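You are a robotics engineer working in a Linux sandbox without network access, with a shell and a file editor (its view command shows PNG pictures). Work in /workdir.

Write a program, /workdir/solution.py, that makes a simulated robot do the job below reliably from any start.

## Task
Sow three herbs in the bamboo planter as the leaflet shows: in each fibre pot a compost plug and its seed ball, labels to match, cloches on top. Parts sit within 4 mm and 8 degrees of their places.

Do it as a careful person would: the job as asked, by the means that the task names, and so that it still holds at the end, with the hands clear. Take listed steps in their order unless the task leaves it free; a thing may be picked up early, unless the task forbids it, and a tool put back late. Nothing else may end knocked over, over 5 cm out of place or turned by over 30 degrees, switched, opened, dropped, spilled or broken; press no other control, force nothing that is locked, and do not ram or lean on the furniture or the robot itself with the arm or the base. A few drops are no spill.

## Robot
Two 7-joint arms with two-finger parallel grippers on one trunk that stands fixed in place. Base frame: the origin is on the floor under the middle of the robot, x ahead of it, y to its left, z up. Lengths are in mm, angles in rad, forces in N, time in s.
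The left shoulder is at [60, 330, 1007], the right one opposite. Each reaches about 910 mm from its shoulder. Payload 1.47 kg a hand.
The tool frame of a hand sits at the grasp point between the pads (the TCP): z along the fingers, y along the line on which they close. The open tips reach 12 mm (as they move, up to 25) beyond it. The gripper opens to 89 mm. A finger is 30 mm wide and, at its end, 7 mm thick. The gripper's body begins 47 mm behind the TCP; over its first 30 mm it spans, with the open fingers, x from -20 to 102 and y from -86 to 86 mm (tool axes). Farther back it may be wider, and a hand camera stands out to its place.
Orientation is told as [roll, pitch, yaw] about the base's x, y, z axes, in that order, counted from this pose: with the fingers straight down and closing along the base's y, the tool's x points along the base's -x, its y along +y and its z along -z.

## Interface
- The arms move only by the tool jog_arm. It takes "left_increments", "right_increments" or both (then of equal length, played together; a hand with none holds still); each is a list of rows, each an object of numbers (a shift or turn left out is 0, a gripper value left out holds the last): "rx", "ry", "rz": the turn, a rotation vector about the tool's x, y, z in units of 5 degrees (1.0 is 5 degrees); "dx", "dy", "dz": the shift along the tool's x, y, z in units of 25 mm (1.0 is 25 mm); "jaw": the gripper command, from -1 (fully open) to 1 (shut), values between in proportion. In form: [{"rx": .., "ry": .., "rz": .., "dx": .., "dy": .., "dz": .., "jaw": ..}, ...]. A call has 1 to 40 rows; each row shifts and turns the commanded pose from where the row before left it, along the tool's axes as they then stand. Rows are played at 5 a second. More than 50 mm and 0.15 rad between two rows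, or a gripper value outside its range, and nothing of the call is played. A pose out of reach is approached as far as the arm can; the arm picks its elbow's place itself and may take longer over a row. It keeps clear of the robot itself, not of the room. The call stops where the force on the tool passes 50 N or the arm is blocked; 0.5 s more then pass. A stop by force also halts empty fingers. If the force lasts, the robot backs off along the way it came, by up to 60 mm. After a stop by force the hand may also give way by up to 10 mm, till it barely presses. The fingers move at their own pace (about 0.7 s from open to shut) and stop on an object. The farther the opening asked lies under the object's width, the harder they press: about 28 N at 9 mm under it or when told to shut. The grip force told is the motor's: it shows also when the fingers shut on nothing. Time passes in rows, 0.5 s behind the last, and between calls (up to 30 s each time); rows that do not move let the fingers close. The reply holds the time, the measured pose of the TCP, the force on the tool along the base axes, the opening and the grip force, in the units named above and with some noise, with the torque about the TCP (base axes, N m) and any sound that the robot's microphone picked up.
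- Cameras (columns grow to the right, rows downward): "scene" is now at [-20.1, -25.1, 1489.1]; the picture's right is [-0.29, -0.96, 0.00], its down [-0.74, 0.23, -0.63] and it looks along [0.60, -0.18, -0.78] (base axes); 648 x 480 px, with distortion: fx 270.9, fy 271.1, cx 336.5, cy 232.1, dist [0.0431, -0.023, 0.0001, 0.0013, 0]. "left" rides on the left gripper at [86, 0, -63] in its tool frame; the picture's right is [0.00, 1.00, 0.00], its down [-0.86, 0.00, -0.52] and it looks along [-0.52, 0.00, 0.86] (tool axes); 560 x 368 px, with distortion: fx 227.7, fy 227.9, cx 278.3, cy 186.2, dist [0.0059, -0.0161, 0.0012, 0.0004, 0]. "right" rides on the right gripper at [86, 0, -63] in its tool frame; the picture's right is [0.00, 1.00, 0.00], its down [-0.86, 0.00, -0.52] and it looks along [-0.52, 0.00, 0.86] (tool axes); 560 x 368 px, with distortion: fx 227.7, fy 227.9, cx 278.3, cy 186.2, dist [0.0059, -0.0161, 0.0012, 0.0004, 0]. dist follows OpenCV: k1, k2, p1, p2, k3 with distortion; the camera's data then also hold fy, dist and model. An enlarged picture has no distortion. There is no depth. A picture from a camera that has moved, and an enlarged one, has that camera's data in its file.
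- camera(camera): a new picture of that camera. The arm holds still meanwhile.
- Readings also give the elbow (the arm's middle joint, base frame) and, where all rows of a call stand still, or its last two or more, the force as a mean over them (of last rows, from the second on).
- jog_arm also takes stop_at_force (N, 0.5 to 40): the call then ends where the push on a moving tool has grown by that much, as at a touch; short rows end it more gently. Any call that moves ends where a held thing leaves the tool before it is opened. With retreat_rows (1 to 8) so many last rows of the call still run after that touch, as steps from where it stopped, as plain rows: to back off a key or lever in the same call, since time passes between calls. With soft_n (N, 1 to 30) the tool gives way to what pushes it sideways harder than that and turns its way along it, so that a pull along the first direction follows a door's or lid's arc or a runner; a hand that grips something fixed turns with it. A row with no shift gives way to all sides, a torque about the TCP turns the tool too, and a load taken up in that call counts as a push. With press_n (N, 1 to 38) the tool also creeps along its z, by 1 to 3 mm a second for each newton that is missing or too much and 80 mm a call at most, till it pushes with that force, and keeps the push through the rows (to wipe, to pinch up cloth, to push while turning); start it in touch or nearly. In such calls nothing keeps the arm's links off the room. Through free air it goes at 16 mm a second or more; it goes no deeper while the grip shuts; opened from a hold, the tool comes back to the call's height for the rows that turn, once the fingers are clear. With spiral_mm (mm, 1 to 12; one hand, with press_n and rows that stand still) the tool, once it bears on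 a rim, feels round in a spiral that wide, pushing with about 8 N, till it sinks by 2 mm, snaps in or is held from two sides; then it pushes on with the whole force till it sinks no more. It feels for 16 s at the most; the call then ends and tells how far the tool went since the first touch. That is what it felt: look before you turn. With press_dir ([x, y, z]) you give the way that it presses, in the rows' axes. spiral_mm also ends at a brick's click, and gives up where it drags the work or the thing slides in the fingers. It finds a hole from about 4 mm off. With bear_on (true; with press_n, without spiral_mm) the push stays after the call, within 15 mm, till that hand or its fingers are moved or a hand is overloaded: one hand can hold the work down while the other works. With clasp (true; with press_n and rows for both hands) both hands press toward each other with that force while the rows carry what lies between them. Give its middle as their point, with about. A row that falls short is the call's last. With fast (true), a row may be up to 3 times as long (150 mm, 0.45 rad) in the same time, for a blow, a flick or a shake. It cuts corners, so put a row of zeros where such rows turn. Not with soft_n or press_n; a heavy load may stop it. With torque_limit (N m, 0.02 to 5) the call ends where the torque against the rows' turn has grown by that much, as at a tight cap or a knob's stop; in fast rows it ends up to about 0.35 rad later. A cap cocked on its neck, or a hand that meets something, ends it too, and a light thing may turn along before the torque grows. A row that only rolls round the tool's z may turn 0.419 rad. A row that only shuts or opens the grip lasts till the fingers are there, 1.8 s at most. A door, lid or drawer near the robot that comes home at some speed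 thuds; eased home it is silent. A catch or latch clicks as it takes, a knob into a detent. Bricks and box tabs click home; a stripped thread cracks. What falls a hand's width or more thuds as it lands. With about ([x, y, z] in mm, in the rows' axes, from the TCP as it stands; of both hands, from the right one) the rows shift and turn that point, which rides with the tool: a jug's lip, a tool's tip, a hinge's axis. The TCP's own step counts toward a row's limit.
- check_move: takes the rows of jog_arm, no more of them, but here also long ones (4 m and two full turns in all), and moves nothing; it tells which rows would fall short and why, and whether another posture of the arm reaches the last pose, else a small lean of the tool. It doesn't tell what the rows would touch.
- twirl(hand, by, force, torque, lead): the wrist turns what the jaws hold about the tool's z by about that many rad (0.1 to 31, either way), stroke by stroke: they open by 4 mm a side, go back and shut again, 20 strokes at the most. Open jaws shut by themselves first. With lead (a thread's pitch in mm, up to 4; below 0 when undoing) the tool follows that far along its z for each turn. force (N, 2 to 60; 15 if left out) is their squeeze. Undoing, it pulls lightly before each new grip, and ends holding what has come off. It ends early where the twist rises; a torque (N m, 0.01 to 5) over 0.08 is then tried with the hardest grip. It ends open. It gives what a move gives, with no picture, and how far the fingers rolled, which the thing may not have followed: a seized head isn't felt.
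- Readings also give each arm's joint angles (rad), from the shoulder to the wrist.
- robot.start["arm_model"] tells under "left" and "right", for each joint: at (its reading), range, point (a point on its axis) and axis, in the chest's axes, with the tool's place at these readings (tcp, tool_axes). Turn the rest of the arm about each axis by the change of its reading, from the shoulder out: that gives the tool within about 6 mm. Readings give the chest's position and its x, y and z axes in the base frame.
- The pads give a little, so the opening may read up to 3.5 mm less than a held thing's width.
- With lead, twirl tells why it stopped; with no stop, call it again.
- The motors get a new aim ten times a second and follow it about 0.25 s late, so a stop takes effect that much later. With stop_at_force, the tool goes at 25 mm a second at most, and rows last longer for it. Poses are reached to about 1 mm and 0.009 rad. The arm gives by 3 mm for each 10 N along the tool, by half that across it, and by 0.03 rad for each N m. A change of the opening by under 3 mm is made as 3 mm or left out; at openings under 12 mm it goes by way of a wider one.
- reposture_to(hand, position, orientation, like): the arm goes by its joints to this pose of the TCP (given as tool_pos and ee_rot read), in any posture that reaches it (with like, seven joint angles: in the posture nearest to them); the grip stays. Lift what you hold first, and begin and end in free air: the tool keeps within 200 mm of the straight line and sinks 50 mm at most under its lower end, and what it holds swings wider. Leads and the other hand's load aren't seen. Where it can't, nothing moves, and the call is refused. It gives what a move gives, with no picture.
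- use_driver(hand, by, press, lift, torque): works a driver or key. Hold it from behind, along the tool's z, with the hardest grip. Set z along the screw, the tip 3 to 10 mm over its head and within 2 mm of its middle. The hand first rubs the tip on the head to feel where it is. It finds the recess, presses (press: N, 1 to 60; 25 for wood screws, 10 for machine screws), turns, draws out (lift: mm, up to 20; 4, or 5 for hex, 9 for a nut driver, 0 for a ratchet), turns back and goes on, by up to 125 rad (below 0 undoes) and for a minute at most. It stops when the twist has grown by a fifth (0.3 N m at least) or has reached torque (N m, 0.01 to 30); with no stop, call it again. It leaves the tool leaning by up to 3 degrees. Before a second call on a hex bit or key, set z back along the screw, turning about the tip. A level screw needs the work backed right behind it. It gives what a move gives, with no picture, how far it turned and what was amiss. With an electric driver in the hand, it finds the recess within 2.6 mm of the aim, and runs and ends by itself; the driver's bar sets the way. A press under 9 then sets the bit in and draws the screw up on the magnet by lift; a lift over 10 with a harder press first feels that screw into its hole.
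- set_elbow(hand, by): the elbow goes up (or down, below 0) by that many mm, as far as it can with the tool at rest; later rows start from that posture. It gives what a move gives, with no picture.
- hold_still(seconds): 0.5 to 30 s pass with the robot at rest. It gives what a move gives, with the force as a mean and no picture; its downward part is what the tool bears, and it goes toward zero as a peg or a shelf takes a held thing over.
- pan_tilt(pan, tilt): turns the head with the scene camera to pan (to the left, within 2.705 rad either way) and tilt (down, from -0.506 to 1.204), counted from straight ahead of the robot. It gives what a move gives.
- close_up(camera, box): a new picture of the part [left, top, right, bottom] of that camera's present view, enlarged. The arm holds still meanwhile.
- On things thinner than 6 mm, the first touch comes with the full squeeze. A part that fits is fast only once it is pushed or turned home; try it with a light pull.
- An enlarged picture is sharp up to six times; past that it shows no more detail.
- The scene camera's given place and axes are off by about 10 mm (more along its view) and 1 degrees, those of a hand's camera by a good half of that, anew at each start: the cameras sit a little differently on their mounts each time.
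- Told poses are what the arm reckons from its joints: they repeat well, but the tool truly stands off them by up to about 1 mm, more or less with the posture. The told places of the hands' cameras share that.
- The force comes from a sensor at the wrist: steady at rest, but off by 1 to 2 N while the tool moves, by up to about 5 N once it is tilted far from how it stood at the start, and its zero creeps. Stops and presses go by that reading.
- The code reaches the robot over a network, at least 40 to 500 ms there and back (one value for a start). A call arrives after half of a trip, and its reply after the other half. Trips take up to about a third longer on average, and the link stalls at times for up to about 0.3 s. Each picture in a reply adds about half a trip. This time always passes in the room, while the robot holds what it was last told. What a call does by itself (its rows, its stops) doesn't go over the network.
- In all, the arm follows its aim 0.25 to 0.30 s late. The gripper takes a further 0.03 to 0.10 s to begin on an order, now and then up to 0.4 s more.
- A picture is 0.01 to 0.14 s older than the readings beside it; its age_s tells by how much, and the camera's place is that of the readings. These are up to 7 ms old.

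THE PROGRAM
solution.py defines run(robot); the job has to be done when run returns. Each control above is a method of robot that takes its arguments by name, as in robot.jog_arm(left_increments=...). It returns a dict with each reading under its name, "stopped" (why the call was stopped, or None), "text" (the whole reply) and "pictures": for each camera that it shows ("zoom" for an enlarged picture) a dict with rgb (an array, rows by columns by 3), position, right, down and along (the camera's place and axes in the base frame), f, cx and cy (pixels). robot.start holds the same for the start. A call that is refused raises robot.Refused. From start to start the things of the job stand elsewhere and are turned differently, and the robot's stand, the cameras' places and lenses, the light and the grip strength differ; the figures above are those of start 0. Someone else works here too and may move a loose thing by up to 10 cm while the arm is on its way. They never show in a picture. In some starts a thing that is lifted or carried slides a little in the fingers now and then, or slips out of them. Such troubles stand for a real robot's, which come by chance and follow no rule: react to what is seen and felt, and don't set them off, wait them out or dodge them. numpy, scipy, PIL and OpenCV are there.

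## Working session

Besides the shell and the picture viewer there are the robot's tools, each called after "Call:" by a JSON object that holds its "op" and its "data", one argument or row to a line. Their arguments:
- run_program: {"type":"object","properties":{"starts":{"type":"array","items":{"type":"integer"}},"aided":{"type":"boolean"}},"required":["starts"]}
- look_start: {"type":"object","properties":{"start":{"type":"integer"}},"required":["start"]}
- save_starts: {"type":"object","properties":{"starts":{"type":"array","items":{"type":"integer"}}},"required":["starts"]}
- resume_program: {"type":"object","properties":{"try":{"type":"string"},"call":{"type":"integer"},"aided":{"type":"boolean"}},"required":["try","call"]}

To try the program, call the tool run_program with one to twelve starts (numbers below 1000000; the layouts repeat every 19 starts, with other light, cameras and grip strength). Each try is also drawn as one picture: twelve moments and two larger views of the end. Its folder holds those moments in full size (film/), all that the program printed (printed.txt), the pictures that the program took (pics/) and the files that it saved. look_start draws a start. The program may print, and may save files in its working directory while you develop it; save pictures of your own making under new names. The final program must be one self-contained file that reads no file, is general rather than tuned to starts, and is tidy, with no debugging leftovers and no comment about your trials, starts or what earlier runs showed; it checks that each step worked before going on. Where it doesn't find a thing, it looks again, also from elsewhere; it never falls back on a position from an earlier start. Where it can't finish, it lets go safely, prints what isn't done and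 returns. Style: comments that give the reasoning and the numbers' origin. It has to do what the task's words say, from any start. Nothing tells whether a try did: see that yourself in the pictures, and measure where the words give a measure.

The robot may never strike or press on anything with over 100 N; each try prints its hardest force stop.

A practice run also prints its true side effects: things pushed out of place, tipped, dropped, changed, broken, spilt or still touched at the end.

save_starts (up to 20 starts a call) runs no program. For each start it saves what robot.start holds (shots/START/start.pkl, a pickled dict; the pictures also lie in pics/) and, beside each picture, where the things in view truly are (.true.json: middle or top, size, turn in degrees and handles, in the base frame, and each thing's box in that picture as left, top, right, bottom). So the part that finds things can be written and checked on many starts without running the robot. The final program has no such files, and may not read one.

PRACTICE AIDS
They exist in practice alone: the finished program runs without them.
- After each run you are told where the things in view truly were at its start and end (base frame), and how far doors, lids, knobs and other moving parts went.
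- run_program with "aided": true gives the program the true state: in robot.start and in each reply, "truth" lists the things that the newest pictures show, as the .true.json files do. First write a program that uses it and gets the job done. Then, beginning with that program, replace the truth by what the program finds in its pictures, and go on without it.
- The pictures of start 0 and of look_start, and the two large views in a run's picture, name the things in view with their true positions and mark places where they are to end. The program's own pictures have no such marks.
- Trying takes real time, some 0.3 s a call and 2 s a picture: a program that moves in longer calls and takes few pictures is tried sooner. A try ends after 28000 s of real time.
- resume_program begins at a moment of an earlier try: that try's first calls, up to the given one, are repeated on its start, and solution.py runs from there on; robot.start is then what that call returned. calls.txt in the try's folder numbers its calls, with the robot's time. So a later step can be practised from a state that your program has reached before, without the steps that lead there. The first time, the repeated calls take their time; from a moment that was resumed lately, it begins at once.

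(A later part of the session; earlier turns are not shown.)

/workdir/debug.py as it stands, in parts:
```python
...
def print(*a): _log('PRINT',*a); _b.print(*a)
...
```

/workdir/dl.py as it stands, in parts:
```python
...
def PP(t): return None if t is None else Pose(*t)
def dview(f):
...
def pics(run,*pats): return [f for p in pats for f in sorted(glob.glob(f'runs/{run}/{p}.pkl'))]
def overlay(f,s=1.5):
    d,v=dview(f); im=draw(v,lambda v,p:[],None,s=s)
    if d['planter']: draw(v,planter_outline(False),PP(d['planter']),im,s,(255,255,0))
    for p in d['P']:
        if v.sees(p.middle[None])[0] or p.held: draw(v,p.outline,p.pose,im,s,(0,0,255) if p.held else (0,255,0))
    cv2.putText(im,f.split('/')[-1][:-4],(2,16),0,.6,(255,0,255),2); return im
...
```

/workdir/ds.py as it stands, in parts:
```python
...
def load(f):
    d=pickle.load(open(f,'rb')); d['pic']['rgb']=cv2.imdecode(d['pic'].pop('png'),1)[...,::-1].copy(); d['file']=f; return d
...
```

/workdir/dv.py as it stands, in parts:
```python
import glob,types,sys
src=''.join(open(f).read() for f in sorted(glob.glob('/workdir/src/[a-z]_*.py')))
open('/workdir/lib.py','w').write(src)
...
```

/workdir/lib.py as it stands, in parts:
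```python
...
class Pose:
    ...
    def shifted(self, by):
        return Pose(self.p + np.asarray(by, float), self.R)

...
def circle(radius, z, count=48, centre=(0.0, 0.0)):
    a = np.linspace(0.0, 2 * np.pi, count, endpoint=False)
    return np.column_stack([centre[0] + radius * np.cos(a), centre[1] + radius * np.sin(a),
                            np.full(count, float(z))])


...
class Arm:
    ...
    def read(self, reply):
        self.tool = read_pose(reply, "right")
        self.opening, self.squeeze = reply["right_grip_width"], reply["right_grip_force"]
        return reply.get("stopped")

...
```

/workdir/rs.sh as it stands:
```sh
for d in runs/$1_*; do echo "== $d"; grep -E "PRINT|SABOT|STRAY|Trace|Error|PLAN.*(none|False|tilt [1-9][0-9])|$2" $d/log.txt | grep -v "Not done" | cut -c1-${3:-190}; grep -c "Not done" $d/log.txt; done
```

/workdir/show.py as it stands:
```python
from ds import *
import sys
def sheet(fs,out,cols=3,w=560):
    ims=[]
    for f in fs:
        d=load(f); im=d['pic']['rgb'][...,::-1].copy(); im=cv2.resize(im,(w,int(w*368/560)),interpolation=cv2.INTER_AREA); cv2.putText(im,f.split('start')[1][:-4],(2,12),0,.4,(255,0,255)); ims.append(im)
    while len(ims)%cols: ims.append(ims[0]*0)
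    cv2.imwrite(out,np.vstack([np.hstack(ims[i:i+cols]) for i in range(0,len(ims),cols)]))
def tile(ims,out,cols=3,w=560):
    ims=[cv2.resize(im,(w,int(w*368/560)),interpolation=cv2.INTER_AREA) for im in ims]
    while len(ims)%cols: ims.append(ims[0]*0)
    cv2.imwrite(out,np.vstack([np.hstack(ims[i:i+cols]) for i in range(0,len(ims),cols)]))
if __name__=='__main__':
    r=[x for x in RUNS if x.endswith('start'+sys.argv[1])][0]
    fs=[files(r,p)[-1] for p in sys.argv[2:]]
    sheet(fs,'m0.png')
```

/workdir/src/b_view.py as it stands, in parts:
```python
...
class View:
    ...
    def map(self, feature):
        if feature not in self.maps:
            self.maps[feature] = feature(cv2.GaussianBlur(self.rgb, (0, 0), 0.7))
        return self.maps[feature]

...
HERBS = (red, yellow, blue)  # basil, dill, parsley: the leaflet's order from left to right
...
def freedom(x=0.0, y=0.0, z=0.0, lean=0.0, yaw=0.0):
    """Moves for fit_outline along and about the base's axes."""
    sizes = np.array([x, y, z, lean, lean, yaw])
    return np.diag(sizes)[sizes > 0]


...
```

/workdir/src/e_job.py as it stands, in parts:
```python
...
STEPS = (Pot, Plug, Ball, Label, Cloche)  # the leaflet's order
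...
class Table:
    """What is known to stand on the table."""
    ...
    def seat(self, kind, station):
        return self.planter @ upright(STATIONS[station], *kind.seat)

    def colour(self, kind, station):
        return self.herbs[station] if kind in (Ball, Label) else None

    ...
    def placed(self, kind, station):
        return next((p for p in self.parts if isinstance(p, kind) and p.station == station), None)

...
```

```bash
cd /workdir && sh rs.sh 035 "XXX" 170 | awk '!(/STRAY False/ && p ~ /STRAY False/){print} {p=$0}'
```

```text
== runs/035_start1
[19 58s] PRINT Station 3: the fibre pot is not where it was.
[25 67s] STRAY True fibre pot Pot [522.05  22.81 739.39] 0 None | est-true [-0.95 -0.19 -0.11] tilt 0
[172 333s] SABOTAGE red label 4
[173 334s] PRINT Station 1: the red label slipped out of the fingers.
[179 343s] STRAY True red label FlatLabel [ 698.14 -249.52  774.49] 90 None | est-true [-1.32  0.33 -0.51] tilt 90
[179 343s] PLAN red label 0 [ 698. -250.  774.] FlatLabel tilt 90 take 240 15 put 135 15 [331. -23. 766.] False
[191 383s] PLAN red label 0 [383. -76. 740.] FlatLabel tilt 90 take 314 -35 put 223 55 [ 629. -150.  838.] True
[233 458s] SABOTAGE yellow label 3
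[234 459s] PRINT Station 2: the yellow label slipped out of the fingers.
[240 467s] STRAY True yellow label Label [ 683.98 -400.91  747.43] 1 None | est-true [-0.99 -0.07 -0.08] tilt 0
[269 520s] SABOTAGE blue label 8
[270 521s] PRINT Station 3: the blue label slipped out of the fingers.
[276 528s] STRAY True blue label FlatLabel [ 742.15 -205.89  740.49] 90 None | est-true [-0.62 -0.02 -0.51] tilt 90
[276 528s] PLAN blue label 2 [ 742. -206.  740.] FlatLabel tilt 90 none
[276 528s] PRINT The hand finds no blue label that it can get at.
[276 528s] PLAN blue label 2 [ 742. -206.  740.] FlatLabel tilt 90 none
[276 528s] PRINT The hand finds no blue label that it can get at.
4
== runs/035_start14
[169 300s] SABOTAGE red label 8
[170 301s] PRINT Station 1: the red label slipped out of the fingers.
[176 309s] STRAY True red label FlatLabel [ 589.77 -341.04  738.64] 90 None | est-true [ 1.08  1.46 -2.36] tilt 90
[176 309s] PLAN red label 0 [ 590. -341.  739.] FlatLabel tilt 90 take 270 10 put 312 10 [409.   6. 759.] False
[184 334s] PRINT Station 1: the fingers met something on the way down to the red label.
[190 346s] STRAY True red label FlatLabel [ 589.44 -341.49  738.64] 90 None | est-true [ 0.42  1.01 -2.36] tilt 90
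[190 346s] PLAN red label 0 [ 589. -341.  739.] FlatLabel tilt 90 take 270 10 put 312 10 [409.   6. 759.] False
[196 370s] PRINT Station 1: the fingers met something on the way down to the red label.
[202 382s] STRAY True red label FlatLabel [ 589.45 -341.75  738.64] 90 None | est-true [ 0.3   0.75 -2.36] tilt 90
[202 382s] PLAN red label 0 [ 589. -342.  739.] FlatLabel tilt 90 take 270 10 put 312 10 [409.   6. 759.] False
[208 406s] PRINT Station 1: the fingers met something on the way down to the red label.
[214 419s] STRAY True red label FlatLabel [ 589.5  -341.71  738.64] 90 None | est-true [ 0.48  0.79 -2.36] tilt 90
[214 419s] PLAN red label 0 [ 590. -342.  739.] FlatLabel tilt 90 take 270 10 put 312 10 [409.   6. 759.] False
[220 445s] PRINT Station 1: the fingers met something on the way down to the red label.
[226 457s] STRAY True red label FlatLabel [ 589.41 -341.79  738.64] 90 None | est-true [ 0.39  0.71 -2.36] tilt 90
[226 457s] PLAN red label 0 [ 589. -342.  739.] FlatLabel tilt 90 take 270 10 put 312 10 [409.   6. 759.] False
[232 480s] PRINT Station 1: the fingers met something on the way down to the red label.
[242 500s] SABOTAGE yellow label 3
[243 502s] PRINT Station 2: the yellow label slipped out of the fingers.
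[249 509s] STRAY True yellow label FlatLabel [ 688.46 -396.73  738.64] 90 None | est-true [ 2.26  0.96 -2.36] tilt 90
[249 509s] PLAN yellow label 1 [ 688. -397.  739.] FlatLabel tilt 90 take 50 -10 put 138 -10 [311. -25. 759.] False
[257 533s] PRINT Station 2: the fingers met something on the way down to the yellow label.
[263 545s] STRAY True yellow label FlatLabel [ 687.1  -398.26  738.64] 90 None | est-true [ 1.05 -0.69 -2.36] tilt 90
[263 545s] PLAN yellow label 1 [ 687. -398.  739.] FlatLabel tilt 90 take 50 -10 put 138 -10 [311. -25. 759.] False
[271 570s] PRINT Station 2: the fingers met something on the way down to the yellow label.
[277 582s] STRAY True yellow label FlatLabel [ 687.32 -397.89  738.64] 90 None | est-true [ 1.34 -0.38 -2.36] tilt 90
[277 582s] PLAN yellow label 1 [ 687. -398.  739.] FlatLabel tilt 90 take 50 -10 put 138 -10 [311. -25. 759.] False
[285 607s] PRINT Station 2: the fingers met something on the way down to the yellow label.
[291 619s] STRAY True yellow label FlatLabel [ 687.31 -397.93  738.64] 90 None | est-true [ 1.32 -0.41 -2.36] tilt 90
[291 619s] PLAN yellow label 1 [ 687. -398.  739.] FlatLabel tilt 90 take 50 -10 put 138 -10 [311. -25. 759.] False
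[299 644s] PRINT Station 2: the fingers met something on the way down to the yellow label.
[305 656s] STRAY True yellow label FlatLabel [ 687.13 -397.78  738.64] 90 None | est-true [ 1.29 -0.38 -2.36] tilt 90
[305 656s] PLAN yellow label 1 [ 687. -398.  739.] FlatLabel tilt 90 take 50 -10 put 138 -10 [311. -25. 759.] False
[313 682s] PRINT Station 2: the fingers met something on the way down to the yellow label.
[326 706s] SABOTAGE blue label 9
[327 708s] PRINT Station 3: the blue label slipped out of the fingers.
[333 715s] STRAY True blue label FlatLabel [ 743.38 -210.35  783.29] 119 None | est-true [ 1.37  1.3  -2.1 ] tilt 118
[333 715s] PLAN blue label 2 [ 743. -210.  783.] FlatLabel tilt 119 none
[333 715s] PRINT The hand finds no blue label that it can get at.
[337 729s] STRAY True red label FlatLabel [ 588.98 -248.85  738.64] 90 None | est-true [ 0.22  0.65 -2.36] tilt 90
[337 729s] PLAN red label 0 [ 589. -249.  739.] FlatLabel tilt 90 take 90 15 put 312 15 [410.   4. 757.] False
[347 756s] PRINT Station 1: the fingers met something on the way down to the red label.
[353 766s] STRAY True red label FlatLabel [ 589.46 -341.55  738.64] 90 None | est-true [ 0.42  0.95 -2.36] tilt 90
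[353 766s] PLAN red label 0 [ 589. -342.  739.] FlatLabel tilt 90 take 90 -10 put 138 -10 [311. -25. 759.] False
[361 789s] PRINT Station 1: the fingers met something on the way down to the red label.
[367 800s] STRAY True red label FlatLabel [ 589.52 -341.63  738.64] 90 None | est-true [ 0.43  0.87 -2.36] tilt 90
[367 800s] PLAN red label 0 [ 590. -342.  739.] FlatLabel tilt 90 take 90 -10 put 138 -10 [311. -25. 759.] False
[375 828s] PRINT Station 1: the fingers met something on the way down to the red label.
[381 838s] STRAY True red label FlatLabel [ 589.57 -341.5   738.64] 90 None | est-true [ 0.46  1.   -2.36] tilt 90
[381 838s] PLAN red label 0 [ 590. -342.  739.] FlatLabel tilt 90 take 90 -10 put 138 -10 [311. -25. 759.] False
[389 864s] PRINT Station 1: the fingers met something on the way down to the red label.
[395 874s] STRAY True red label FlatLabel [ 589.56 -341.55  738.64] 90 None | est-true [ 0.42  0.95 -2.36] tilt 90
[395 874s] PLAN red label 0 [ 590. -342.  739.] FlatLabel tilt 90 take 90 -10 put 138 -10 [311. -25. 759.] False
[403 900s] PRINT Station 1: the fingers met something on the way down to the red label.
[409 910s] STRAY True red label FlatLabel [ 589.62 -341.5   738.64] 90 None | est-true [ 0.48  1.   -2.36] tilt 90
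[409 910s] PLAN red label 0 [ 590. -342.  739.] FlatLabel tilt 90 take 90 -10 put 138 -10 [311. -25. 759.] False
[417 938s] PRINT Station 1: the fingers met something on the way down to the red label.
[423 949s] STRAY True yellow label FlatLabel [ 686.44 -395.5   738.64] 90 None | est-true [ 0.27  2.31 -2.36] tilt 90
[423 949s] PLAN yellow label 1 [ 686. -396.  739.] FlatLabel tilt 90 take 48 -10 put 138 -10 [311. -25. 759.] False
[431 973s] PRINT Station 2: the fingers met something on the way down to the yellow label.
[437 985s] STRAY True yellow label FlatLabel [ 687.71 -398.14  738.64] 90 None | est-true [ 0.77  0.34 -2.36] tilt 90
[437 985s] PLAN yellow label 1 [ 688. -398.  739.] FlatLabel tilt 90 take 50 -10 put 138 -10 [311. -25. 759.] False
[445 1011s] PRINT Station 2: the fingers met something on the way down to the yellow label.
[451 1023s] STRAY True yellow label FlatLabel [ 687.74 -398.17  738.64] 90 None | est-true [ 0.78  0.33 -2.36] tilt 90
[451 1023s] PLAN yellow label 1 [ 688. -398.  739.] FlatLabel tilt 90 take 50 -10 put 138 -10 [311. -25. 759.] False
[459 1048s] PRINT Station 2: the fingers met something on the way down to the yellow label.
[465 1060s] STRAY True yellow label FlatLabel [ 687.95 -398.23  738.64] 90 None | est-true [ 0.91  0.34 -2.36] tilt 90
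[465 1060s] PLAN yellow label 1 [ 688. -398.  739.] FlatLabel tilt 90 take 50 -10 put 138 -10 [311. -25. 759.] False
[473 1085s] PRINT Station 2: the fingers met something on the way down to the yellow label.
[479 1096s] STRAY True yellow label FlatLabel [ 687.72 -398.25  738.64] 90 None | est-true [ 0.66  0.33 -2.36] tilt 90
[479 1096s] PLAN yellow label 1 [ 688. -398.  739.] FlatLabel tilt 90 take 50 -10 put 138 -10 [311. -25. 759.] False
[487 1120s] PRINT Station 2: the fingers met something on the way down to the yellow label.
[493 1132s] STRAY True yellow label FlatLabel [ 687.71 -398.18  738.64] 90 None | est-true [ 0.75  0.31 -2.36] tilt 90
[493 1132s] PLAN yellow label 1 [ 688. -398.  739.] FlatLabel tilt 90 take 50 -10 put 138 -10 [311. -25. 759.] False
[501 1157s] PRINT Station 2: the fingers met something on the way down to the yellow label.
[502 1159s] PLAN blue label 2 [ 743. -210.  783.] FlatLabel tilt 119 none
[502 1159s] PRINT The hand finds no blue label that it can get at.
6
== runs/035_start4
[38 86s] PRINT Station 2: the fibre pot is not where it was.
[44 94s] STRAY True fibre pot Pot [602.49  80.61 738.33] 0 None | est-true [-0.51  0.61 -1.17] tilt 0
[184 327s] SABOTAGE red label 5
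[185 328s] PRINT Station 1: the red label slipped out of the fingers.
[191 336s] STRAY True red label FlatLabel [ 655.53 -362.64  739.36] 62 None | est-true [ 0.47  0.27 -0.94] tilt 62
[191 336s] PLAN red label 0 [ 656. -363.  739.] FlatLabel tilt 62 take 220 -12 put 226 50 [ 612. -120.  839.] True
[196 354s] PRINT Station 1: the red label is not where it was.
[202 365s] STRAY True red label FlatLabel [ 655.62 -363.15  739.43] 62 None | est-true [ 0.57 -0.15 -1.  ] tilt 62
[202 365s] PLAN red label 0 [ 656. -363.  739.] FlatLabel tilt 62 take 221 -12 put 226 50 [ 612. -120.  839.] True
[207 386s] PRINT Station 1: the red label is not where it was.
[213 398s] STRAY True red label FlatLabel [ 655.52 -362.74  739.43] 62 None | est-true [ 0.31  0.16 -0.65] tilt 62
[213 398s] PLAN red label 0 [ 656. -363.  739.] FlatLabel tilt 62 take 218 -12 put 226 50 [ 612. -120.  839.] True
[218 417s] PRINT Station 1: the red label is not where it was.
[224 428s] STRAY True red label FlatLabel [ 655.58 -362.66  739.38] 62 None | est-true [ 0.36  0.27 -0.71] tilt 62
[224 428s] PLAN red label 0 [ 656. -363.  739.] FlatLabel tilt 62 take 218 -12 put 226 50 [ 612. -120.  839.] True
[229 448s] PRINT Station 1: the red label is not where it was.
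[235 458s] STRAY True red label FlatLabel [ 655.58 -362.83  739.36] 62 None | est-true [ 0.33  0.13 -0.71] tilt 62
[235 458s] PLAN red label 0 [ 656. -363.  739.] FlatLabel tilt 62 take 220 -12 put 226 50 [ 612. -120.  839.] True
[240 478s] PRINT Station 1: the red label is not where it was.
[251 498s] SABOTAGE yellow label 6
[252 499s] PRINT Station 2: the yellow label slipped out of the fingers.
[258 507s] STRAY True yellow label FlatLabel [ 665.44 -380.08  739.43] 90 None | est-true [-0.31  0.53 -6.57] tilt 91
[258 507s] PLAN yellow label 1 [ 665. -380.  739.] FlatLabel tilt 90 none
[258 507s] PRINT The hand finds no yellow label that it can get at.
[269 534s] SABOTAGE blue label 9
[270 535s] PRINT Station 3: the blue label slipped out of the fingers.
[276 542s] STRAY True blue label Label [ 757.71 -226.34  746.31] 2 2 | est-true [-8.31 -8.48 16.79] tilt 131
[280 548s] STRAY False
[288 590s] STRAY True red label FlatLabel [ 656.15 -365.33  739.6 ] 62 None | est-true [ 0.95 -0.1  -0.88] tilt 63
[288 590s] PLAN red label 0 [ 656. -365.  740.] FlatLabel tilt 62 take 216 -7 put 226 55 [ 612. -120.  837.] True
[289 603s] PRINT Station 1: there is no free way.
[294 611s] STRAY True red label FlatLabel [719.81  92.34 764.87] 67 None | est-true [-64.37 271.18   7.27] tilt 131
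[294 611s] PLAN red label 0 [720.  92. 765.] FlatLabel tilt 67 none
[294 611s] PRINT The hand finds no red label that it can get at.
[294 611s] PLAN yellow label 1 [ 665. -380.  739.] FlatLabel tilt 90 none
[294 611s] PRINT The hand finds no yellow label that it can get at.
5
== runs/035_start7
[34 74s] PRINT Station 2: the fibre pot is not where it was.
[40 82s] STRAY True fibre pot Pot [ 486.26 -124.77  739.37] 0 None | est-true [ 0.26  0.23 -0.13] tilt 0
[165 284s] SABOTAGE red label 7
[166 285s] PRINT Station 1: the red label slipped out of the fingers.
[172 292s] STRAY True red label FlatLabel [ 560.12 -318.48  740.42] 61 None | est-true [ 0.84  0.33 -0.35] tilt 62
[172 292s] PLAN red label 0 [ 560. -318.  740.] FlatLabel tilt 61 take 208 -1 put 216 60 [ 607. -143.  836.] True
[196 341s] PRINT Station 2: the hand was stopped on its way.
[198 343s] PRINT Station 2: the hand was stopped on its way.
[199 344s] PRINT Station 2: the hand was stopped on its way.
[200 344s] PRINT Station 2: the hand was stopped on its way.
[201 345s] PRINT Station 2: the hand was stopped on its way.
[202 346s] PRINT Station 2: the hand was stopped on its way.
[212 360s] SABOTAGE blue label 4
[213 361s] PRINT Station 3: the blue label slipped out of the fingers.
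[219 369s] STRAY True blue label FlatLabel [ 593.25 -352.16  740.52] 59 None | est-true [0.45 0.45 0.54] tilt 60
[219 369s] PLAN blue label 2 [ 593. -352.  741.] FlatLabel tilt 59 take 230 6 put 216 65 [ 711. -287.  833.] True
[221 386s] PRINT Station 3: the hand was stopped on its way.
[226 394s] STRAY True blue label FlatLabel [ 593.59 -352.68  740.42] 59 None | est-true [0.53 0.19 0.35] tilt 60
[226 394s] PLAN blue label 2 [ 594. -353.  740.] FlatLabel tilt 59 take 232 6 put 216 65 [ 711. -287.  833.] True
[228 409s] PRINT Station 3: the hand was stopped on its way.
[233 418s] STRAY True blue label FlatLabel [ 593.32 -352.5   740.54] 59 None | est-true [0.29 0.28 0.57] tilt 60
[233 418s] PLAN blue label 2 [ 593. -353.  741.] FlatLabel tilt 59 take 230 6 put 216 65 [ 711. -287.  833.] True
[235 434s] PRINT Station 3: the hand was stopped on its way.
[240 442s] STRAY True blue label FlatLabel [ 593.18 -352.48  740.55] 59 None | est-true [0.22 0.29 0.51] tilt 60
[240 442s] PLAN blue label 2 [ 593. -352.  741.] FlatLabel tilt 59 take 230 6 put 216 65 [ 711. -287.  833.] True
[242 457s] PRINT Station 3: the hand was stopped on its way.
[247 465s] STRAY True blue label FlatLabel [ 593.51 -352.8   740.58] 59 None | est-true [0.61 0.13 0.27] tilt 60
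[247 465s] PLAN blue label 2 [ 594. -353.  741.] FlatLabel tilt 59 take 229 6 put 216 65 [ 711. -287.  833.] True
[249 481s] PRINT Station 3: the hand was stopped on its way.
[254 489s] STRAY False
[258 499s] STRAY True yellow label Label [ 640.54 -433.46  747.41] 2 None | est-true [-0.37  0.33 -0.11] tilt 2
[260 512s] PRINT Station 2: the hand was stopped on its way.
[265 518s] STRAY True yellow label Label [ 639.89 -435.12  747.45] 3 None | est-true [-0.67 -0.28 -0.11] tilt 2
[267 528s] PRINT Station 2: the hand was stopped on its way.
[272 534s] STRAY True yellow label Label [ 639.64 -434.8   747.44] 3 None | est-true [-0.7  -0.07 -0.13] tilt 2
[274 543s] PRINT Station 2: the hand was stopped on its way.
[279 550s] STRAY True yellow label Label [ 639.53 -435.1   747.44] 3 None | est-true [-0.71 -0.22 -0.13] tilt 2
[283 561s] PRINT Station 2: the hand was stopped on its way.
[285 563s] PRINT Station 2: the hand was stopped on its way.
[286 564s] PRINT Station 2: the hand was stopped on its way.
[287 565s] PRINT Station 3: the hand was stopped on its way.
[292 572s] STRAY True blue label FlatLabel [ 642.54 -274.96  768.06] 90 None | est-true [4.29 4.68 4.06] tilt 60
[292 572s] PLAN blue label 2 [ 643. -275.  768.] FlatLabel tilt 90 take 63 -30 put 216 60 [ 711. -287.  836.] True
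[297 592s] PRINT Station 3: the blue label is not where it was.
[303 602s] STRAY True blue label FlatLabel [ 593.24 -352.17  740.45] 59 None | est-true [0.4  0.42 0.56] tilt 60
[303 602s] PLAN blue label 2 [ 593. -352.  740.] FlatLabel tilt 59 take 231 6 put 216 65 [ 711. -287.  833.] True
[305 618s] PRINT Station 3: the hand was stopped on its way.
[310 626s] STRAY True blue label FlatLabel [ 593.63 -352.84  740.49] 59 None | est-true [0.62 0.08 0.32] tilt 60
[310 626s] PLAN blue label 2 [ 594. -353.  740.] FlatLabel tilt 59 take 231 6 put 216 65 [ 711. -287.  833.] True
[312 643s] PRINT Station 3: the hand was stopped on its way.
[317 652s] STRAY True blue label FlatLabel [ 593.56 -352.87  740.56] 59 None | est-true [0.57 0.07 0.34] tilt 60
[317 652s] PLAN blue label 2 [ 594. -353.  741.] FlatLabel tilt 59 take 230 6 put 216 65 [ 711. -287.  833.] True
[319 670s] PRINT Station 3: the hand was stopped on its way.
[324 678s] STRAY True blue label FlatLabel [ 593.69 -352.55  740.53] 59 None | est-true [0.5  0.31 0.62] tilt 60
[324 678s] PLAN blue label 2 [ 594. -353.  741.] FlatLabel tilt 59 take 230 6 put 216 65 [ 711. -287.  833.] True
[326 695s] PRINT Station 3: the hand was stopped on its way.
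[327 696s] PRINT Giving up: the hand was stopped on its way
5
== runs/035_start9
[147 265s] SABOTAGE red label 6
[148 266s] PRINT Station 1: the red label slipped out of the fingers.
[154 274s] STRAY True red label FlatLabel [ 601.05 -299.98  773.45] 90 None | est-true [ 0.31 -0.58 -1.55] tilt 90
[154 274s] PLAN red label 0 [ 601. -300.  773.] FlatLabel tilt 90 none
[154 274s] PRINT The hand finds no red label that it can get at.
[165 307s] SABOTAGE yellow label 10
[166 308s] PRINT Station 2: the yellow label slipped out of the fingers.
[172 316s] STRAY True yellow label FlatLabel [ 766.16 -270.82  739.45] 90 None | est-true [-0.58 -0.56 -1.55] tilt 90
[172 316s] PLAN yellow label 1 [ 766. -271.  739.] FlatLabel tilt 90 none
[172 316s] PRINT The hand finds no yellow label that it can get at.
[183 344s] SABOTAGE blue label 6
[184 345s] PRINT Station 3: the blue label slipped out of the fingers.
[190 353s] STRAY True blue label FlatLabel [ 818.68 -221.88  739.59] 68 None | est-true [ 0.92  0.63 -1.7 ] tilt 112
[190 353s] PLAN blue label 2 [ 819. -222.  740.] FlatLabel tilt 68 take 184 3 put 127 25 [337. -85. 766.] False
[205 394s] PLAN blue label 2 [ 384. -146.  739.] FlatLabel tilt 90 take 307 -35 put 203 55 [ 716. -290.  837.] True
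[226 432s] PLAN red label 0 [ 601. -300.  773.] FlatLabel tilt 90 none
[226 432s] PRINT The hand finds no red label that it can get at.
[226 432s] PLAN yellow label 1 [ 766. -271.  739.] FlatLabel tilt 90 none
[226 432s] PRINT The hand finds no yellow label that it can get at.
5
```

```bash
cd /workdir && awk -F'[][ ]' '$2>=176 && $2<=199' runs/035_start7/log.txt | grep -E "move|reply" | sed -E 's/top [0-9]+ //; s/err.*q /q /' | cut -c1-210; grep -E "^\[19[0-9] " runs/035_start4/log.txt | grep fit | cut -c1-150; ls runs/035_start4 | grep FlatLabel | head -3; python - <<'EOF'
import pickle,glob
s=pickle.load(open(glob.glob('/workdir/shots/*/start.pkl')[0],'rb'))
m=s['arm_model']['right']; print([ (j['range']) for j in (m['joints'] if 'joints' in m else m)])
EOF
```

```text
[176 312s]   move [ 611.2 -291.4  828.2] 208 -1.4 {'pace': 40.0} q [-0.3  0.5  0.4  1.8 -0.2  0.9 -0.3] F [-0.7, -0.4, -0.6] 27.5 0.1 
[178 314s]   move [ 609.8 -289.6  828.1] 211 -2.1 {} q [-0.3  0.5  0.4  1.8 -0.3  0.9 -0.3] F [-0.7, -0.5, -0.7] 27.5 0.0 
[180 316s]   move [ 610.  -289.3  802.1] 211 -2.0 {'pace': 6.0, 'touch': 4.0} q [-0.3  0.5  0.4  1.8 -0.3  0.8 -0.3] F [-0.5, -0.4, -0.3] 27.5 0.0 
[182 318s]   move [ 610.2 -288.5  835.4] 211 -2.1 {'pace': 12.0} q [-0.3  0.5  0.4  1.8 -0.2  0.9 -0.3] F [-0.6, -0.7, -0.5] 16.5 18.3 
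[183 323s]   move [ 594.7 -151.7  860.8] 216 59.9 {'pace': 30.0} q [-1.   1.3  1.5  2.4  0.6 -0.8 -1.7] F [-0.9, -0.6, -1.0] 15.9 17.6 
[185 324s]   move [ 607.  -142.9  860.7] 216 59.9 {} q [-0.9  1.3  1.5  2.4  0.6 -0.8 -1.7] F [-0.9, -0.3, -1.1] 15.9 17.9 
[186 326s]   move [ 607.  -142.9  860.7] 216 59.9 {} q [-0.9  1.3  1.5  2.4  0.6 -0.8 -1.7] F [-1.0, -0.3, -1.0] 15.9 17.8 
[187 327s]   move [ 607.  -142.9  860.7] 216 59.9 {} q [-0.9  1.3  1.5  2.4  0.6 -0.8 -1.7] F [-1.1, -0.2, -1.1] 15.9 17.9 
[188 328s]   move [ 607.  -142.9  860.7] 216 59.9 {} q [-0.9  1.3  1.5  2.4  0.6 -0.8 -1.7] F [-1.0, -0.4, -1.1] 15.9 17.8 
[189 330s]   move [ 607.  -142.9  835.7] 216 59.9 {'pace': 4.0, 'touch': 3.0} q [-0.9  1.4  1.4  2.4  0.5 -0.8 -1.7] F [-1.3, -0.6, -1.0] 15.9 18.3 
[191 333s]   move [ 606.8 -142.6  885.8] 216 60.0 {'pace': 15.0} q [-0.9  1.2  1.5  2.4  0.7 -0.8 -1.7] F [-0.9, -0.6, -1.2] 24.3 0.0 
[194 339s]   move [ 597.4 -476.1  881.8] 134 0.0 {'pace': 40.0} q [-0.6  1.3  1.3  0.7  2.  -1.6 -2.2] F [-1.0, -0.6, -0.5] 20.5 0.0 
[196 341s]   move [ 640.7 -434.6  881.8] 134 0.0 {'pace': 40.0} q [-0.4  1.3  1.2  0.4  2.  -1.7 -2.3] F [-0.8, -0.2, -0.5] 20.5 0.0 STOPPED
[197 342s]   move [ 606.2 -466.   889.4] 134 -0.1 {'pace': 15.0} q [-0.5  1.3  1.2  0.6  2.1 -1.6 -2.3] F [-0.6, -0.2, -0.9] 20.5 0.1 
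[198 343s]   move [ 604.5 -404.1  929.4] 126 20.0 {'pace': 40.0} q [-0.5  1.3  1.2  0.6  2.1 -1.6 -2.3] F [-0.9, -0.2, -0.6] 20.5 0.0 STOPPED
[199 344s]   move [ 604.5 -404.1  929.4] 126 20.0 {'pace': 40.0} q [-0.4  1.3  1.2  0.5  2.  -1.7 -2.3] F [-0.4, -0.7, -1.2] 20.5 0.0 STOPPED
[196 354s]   fit 56 red label m 0.50 seen 1.00 d [0.17 0.07 1.28] tilt 62.2 | est-true [0.62 0.22 0.34] tilt 62
055_FlatLabel_take.pkl
056_FlatLabel_take.pkl
059_FlatLabel_take.pklTraceback (most recent call last):
  File "<stdin>", line 3, in <module>
TypeError: string indices must be integers, not 'str'
```

```bash
cd /workdir && python - <<'EOF'
from dl import *
fs=pics('035_start4','055_*','056_*')+pics('035_start9','*_search')[:4:2]+pics('035_start1','*_search')[-1:]+pics('035_start4','*_search')[-9:-8]
tile([overlay(f) for f in fs],'m0.png',3,560); print(fs)
EOF
```

```text
['runs/035_start4/055_FlatLabel_take.pkl', 'runs/035_start4/056_FlatLabel_take.pkl', 'runs/035_start9/043_search.pkl', 'runs/035_start9/048_search.pkl', 'runs/035_start1/072_search.pkl', 'runs/035_start4/082_search.pkl']
```

View /workdir/m0.png

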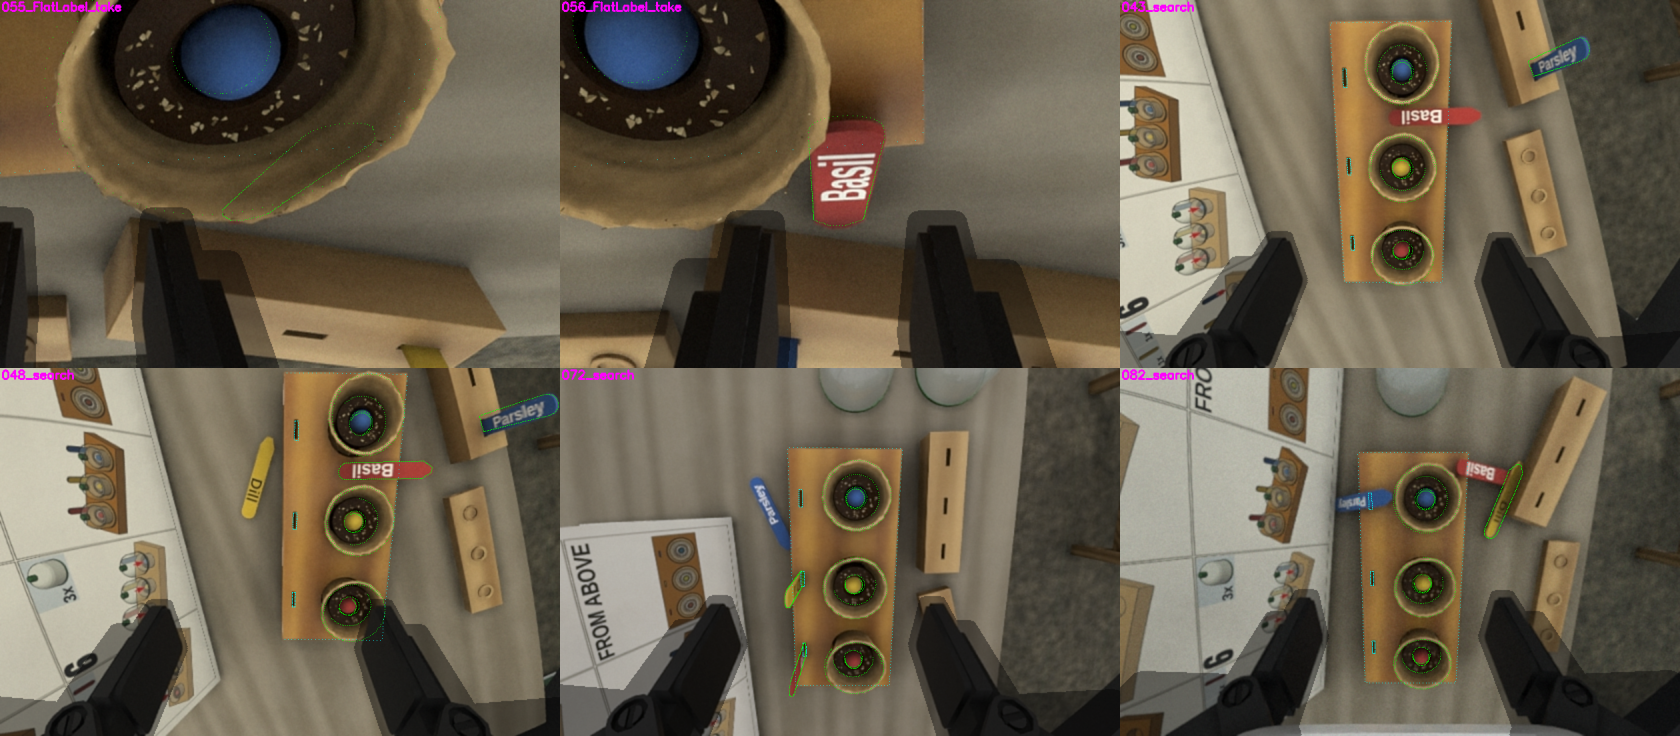

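```bash
cd /workdir && cat > ed.py <<'EOF'
A,B,C,D,E=['/workdir/src/'+n+'.py' for n in('a_head','b_view','c_parts','d_arm','e_job')]
def sub(f,a,b):
    s=open(f).read(); assert s.count(a)==1,(f,a,s.count(a)); open(f,'w').write(s.replace(a,b))
def between(f,a,b,new):
    s=open(f).read(); i=s.index(a); j=s.index(b,i); open(f,'w').write(s[:i]+new+s[j:])
EOF
cat > t_x.py <<'EOF'
from dl import *
from multiprocessing import Pool
def score(views,T,part,station):
    seat, part.sunk = T.seat(part, station), part.buried
    fit=max((part.fit(views, seat.shifted(by), freedom(4,4,.5,.4*part.lean), 5.0) for by in [np.zeros(3), *circle(3.0, 0.0, 5)]), key=lambda fit: fit.match)
    return round(fit.match,2),round(fit.seen,2)
def job(f):
    d,v=dview(f); T=Table(PP(d['planter'])); tag=f.split('/')[-1].split('_')[1]; k=getattr(lib,tag[:-1]); st=int(tag[-1])
    return tag[:-1],score([v],T,k(HERBS[st] if issubclass(k,(Ball,Label)) else None),st)
def job2(fs):
    (d,v0),(d,v1)=dview(fs[0]),dview(fs[1]); T=Table(PP(d['planter'])); T.parts=d['P']; out=[]
    for k in STEPS:
        for st in range(3):
            out.append((k.__name__,bool(T.placed(k,st)),score([v0,v1],T,k(T.colour(k,st)),st),fs[0][5:-11],st))
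    return out
if __name__=='__main__':
    P=Pool()
    r=P.map(job,glob.glob('runs/035_*/*_inspect.pkl')+glob.glob('runs/030_*/*_inspect.pkl'))
    for k in sorted(set(a for a,_ in r)): print(k,sorted(s for a,s in r if a==k)[:5], min(s[1] for a,s in r if a==k))
    jobs=[]
    for dd in glob.glob('runs/035_*')+['runs/029_start5']:
        fs=sorted(glob.glob(dd+'/*_search.pkl')); jobs+=list(zip(fs[::2],fs[1::2]))[:3]
    jobs.append(tuple(pics('035_start4','081*','082*')))
    r=sum(P.map(job2,jobs),[])
    for k in STEPS:
        print(k.__name__,'present',sorted(x[2] for x in r if x[0]==k.__name__ and x[1] and x[2][1]>.3)[:14])
        print('   absent',sorted([(x[2],x[3],x[4]) for x in r if x[0]==k.__name__ and not x[1] and x[2][1]>.3],reverse=True)[:4])
EOF
time python t_x.py
```

```text
Ball [(0.72, 1.0), (0.78, 1.0), (0.83, 1.0), (0.83, 1.0), (0.84, 1.0)] 1.0
Cloche [(0.92, 0.98), (0.99, 0.84), (1.0, 0.77)] 0.77
FlatLabel [(0.92, 1.0), (0.96, 1.0), (1.0, 1.0)] 1.0
Label [(0.78, 1.0), (0.89, 1.0), (0.95, 1.0), (0.96, 1.0)] 1.0
Plug [(0.78, 1.0), (0.84, 1.0), (0.85, 1.0), (0.85, 1.0), (0.86, 1.0)] 1.0
Pot [(0.86, 1.0), (0.87, 1.0), (0.88, 1.0), (0.88, 1.0), (0.88, 1.0)] 1.0
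Pot present [(0.92, 1.0), (0.93, 0.83), (0.96, 0.75), (0.96, 0.83), (0.96, 1.0), (0.96, 1.0), (0.96, 1.0), (0.96, 1.0), (0.96, 1.0), (0.97, 0.38), (0.97, 0.55), (0.97, 1.0), (0.97, 1.0), (0.97, 1.0)]
   absent [((0.2, 1.0), '029_start5/015', 1), ((0.2, 1.0), '029_start5/012', 0), ((0.2, 0.95), '029_start5/015', 0), ((0.19, 0.34), '035_start4/015', 0)]
Plug present [(0.54, 0.69), (0.54, 0.86), (0.55, 1.0), (0.56, 1.0), (0.57, 1.0), (0.58, 0.69), (0.58, 0.94), (0.59, 0.67), (0.59, 0.92), (0.59, 1.0), (0.6, 0.85), (0.61, 0.97), (0.62, 0.5), (0.62, 1.0)]
   absent [((0.37, 1.0), '029_start5/012', 1), ((0.32, 1.0), '029_start5/015', 2), ((0.31, 1.0), '029_start5/012', 0), ((0.24, 1.0), '029_start5/015', 1)]
Ball present [(0.66, 1.0), (0.71, 1.0), (0.73, 1.0), (0.73, 1.0), (0.75, 0.96), (0.75, 1.0), (0.75, 1.0), (0.76, 0.89), (0.76, 1.0), (0.76, 1.0), (0.78, 1.0), (0.78, 1.0), (0.79, 1.0), (0.8, 0.5)]
   absent [((0.0, 1.0), '035_start7/015', 0), ((0.0, 1.0), '029_start5/015', 2), ((0.0, 1.0), '029_start5/015', 1), ((0.0, 1.0), '029_start5/015', 0)]
Label present [(0.85, 0.5)]
   absent [((0.67, 1.0), '035_start4/081', 2), ((0.42, 1.0), '035_start14/047', 1), ((0.23, 1.0), '029_start5/015', 1), ((0.19, 1.0), '035_start7/048', 1)]
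Cloche present []
   absent [((0.22, 0.32), '035_start14/056', 2), ((0.21, 0.31), '035_start14/052', 2), ((0.19, 1.0), '035_start7/048', 1), ((0.18, 1.0), '035_start9/043', 1)]
real	0m27.722s
user	0m50.649s
sys	0m0.617s
```

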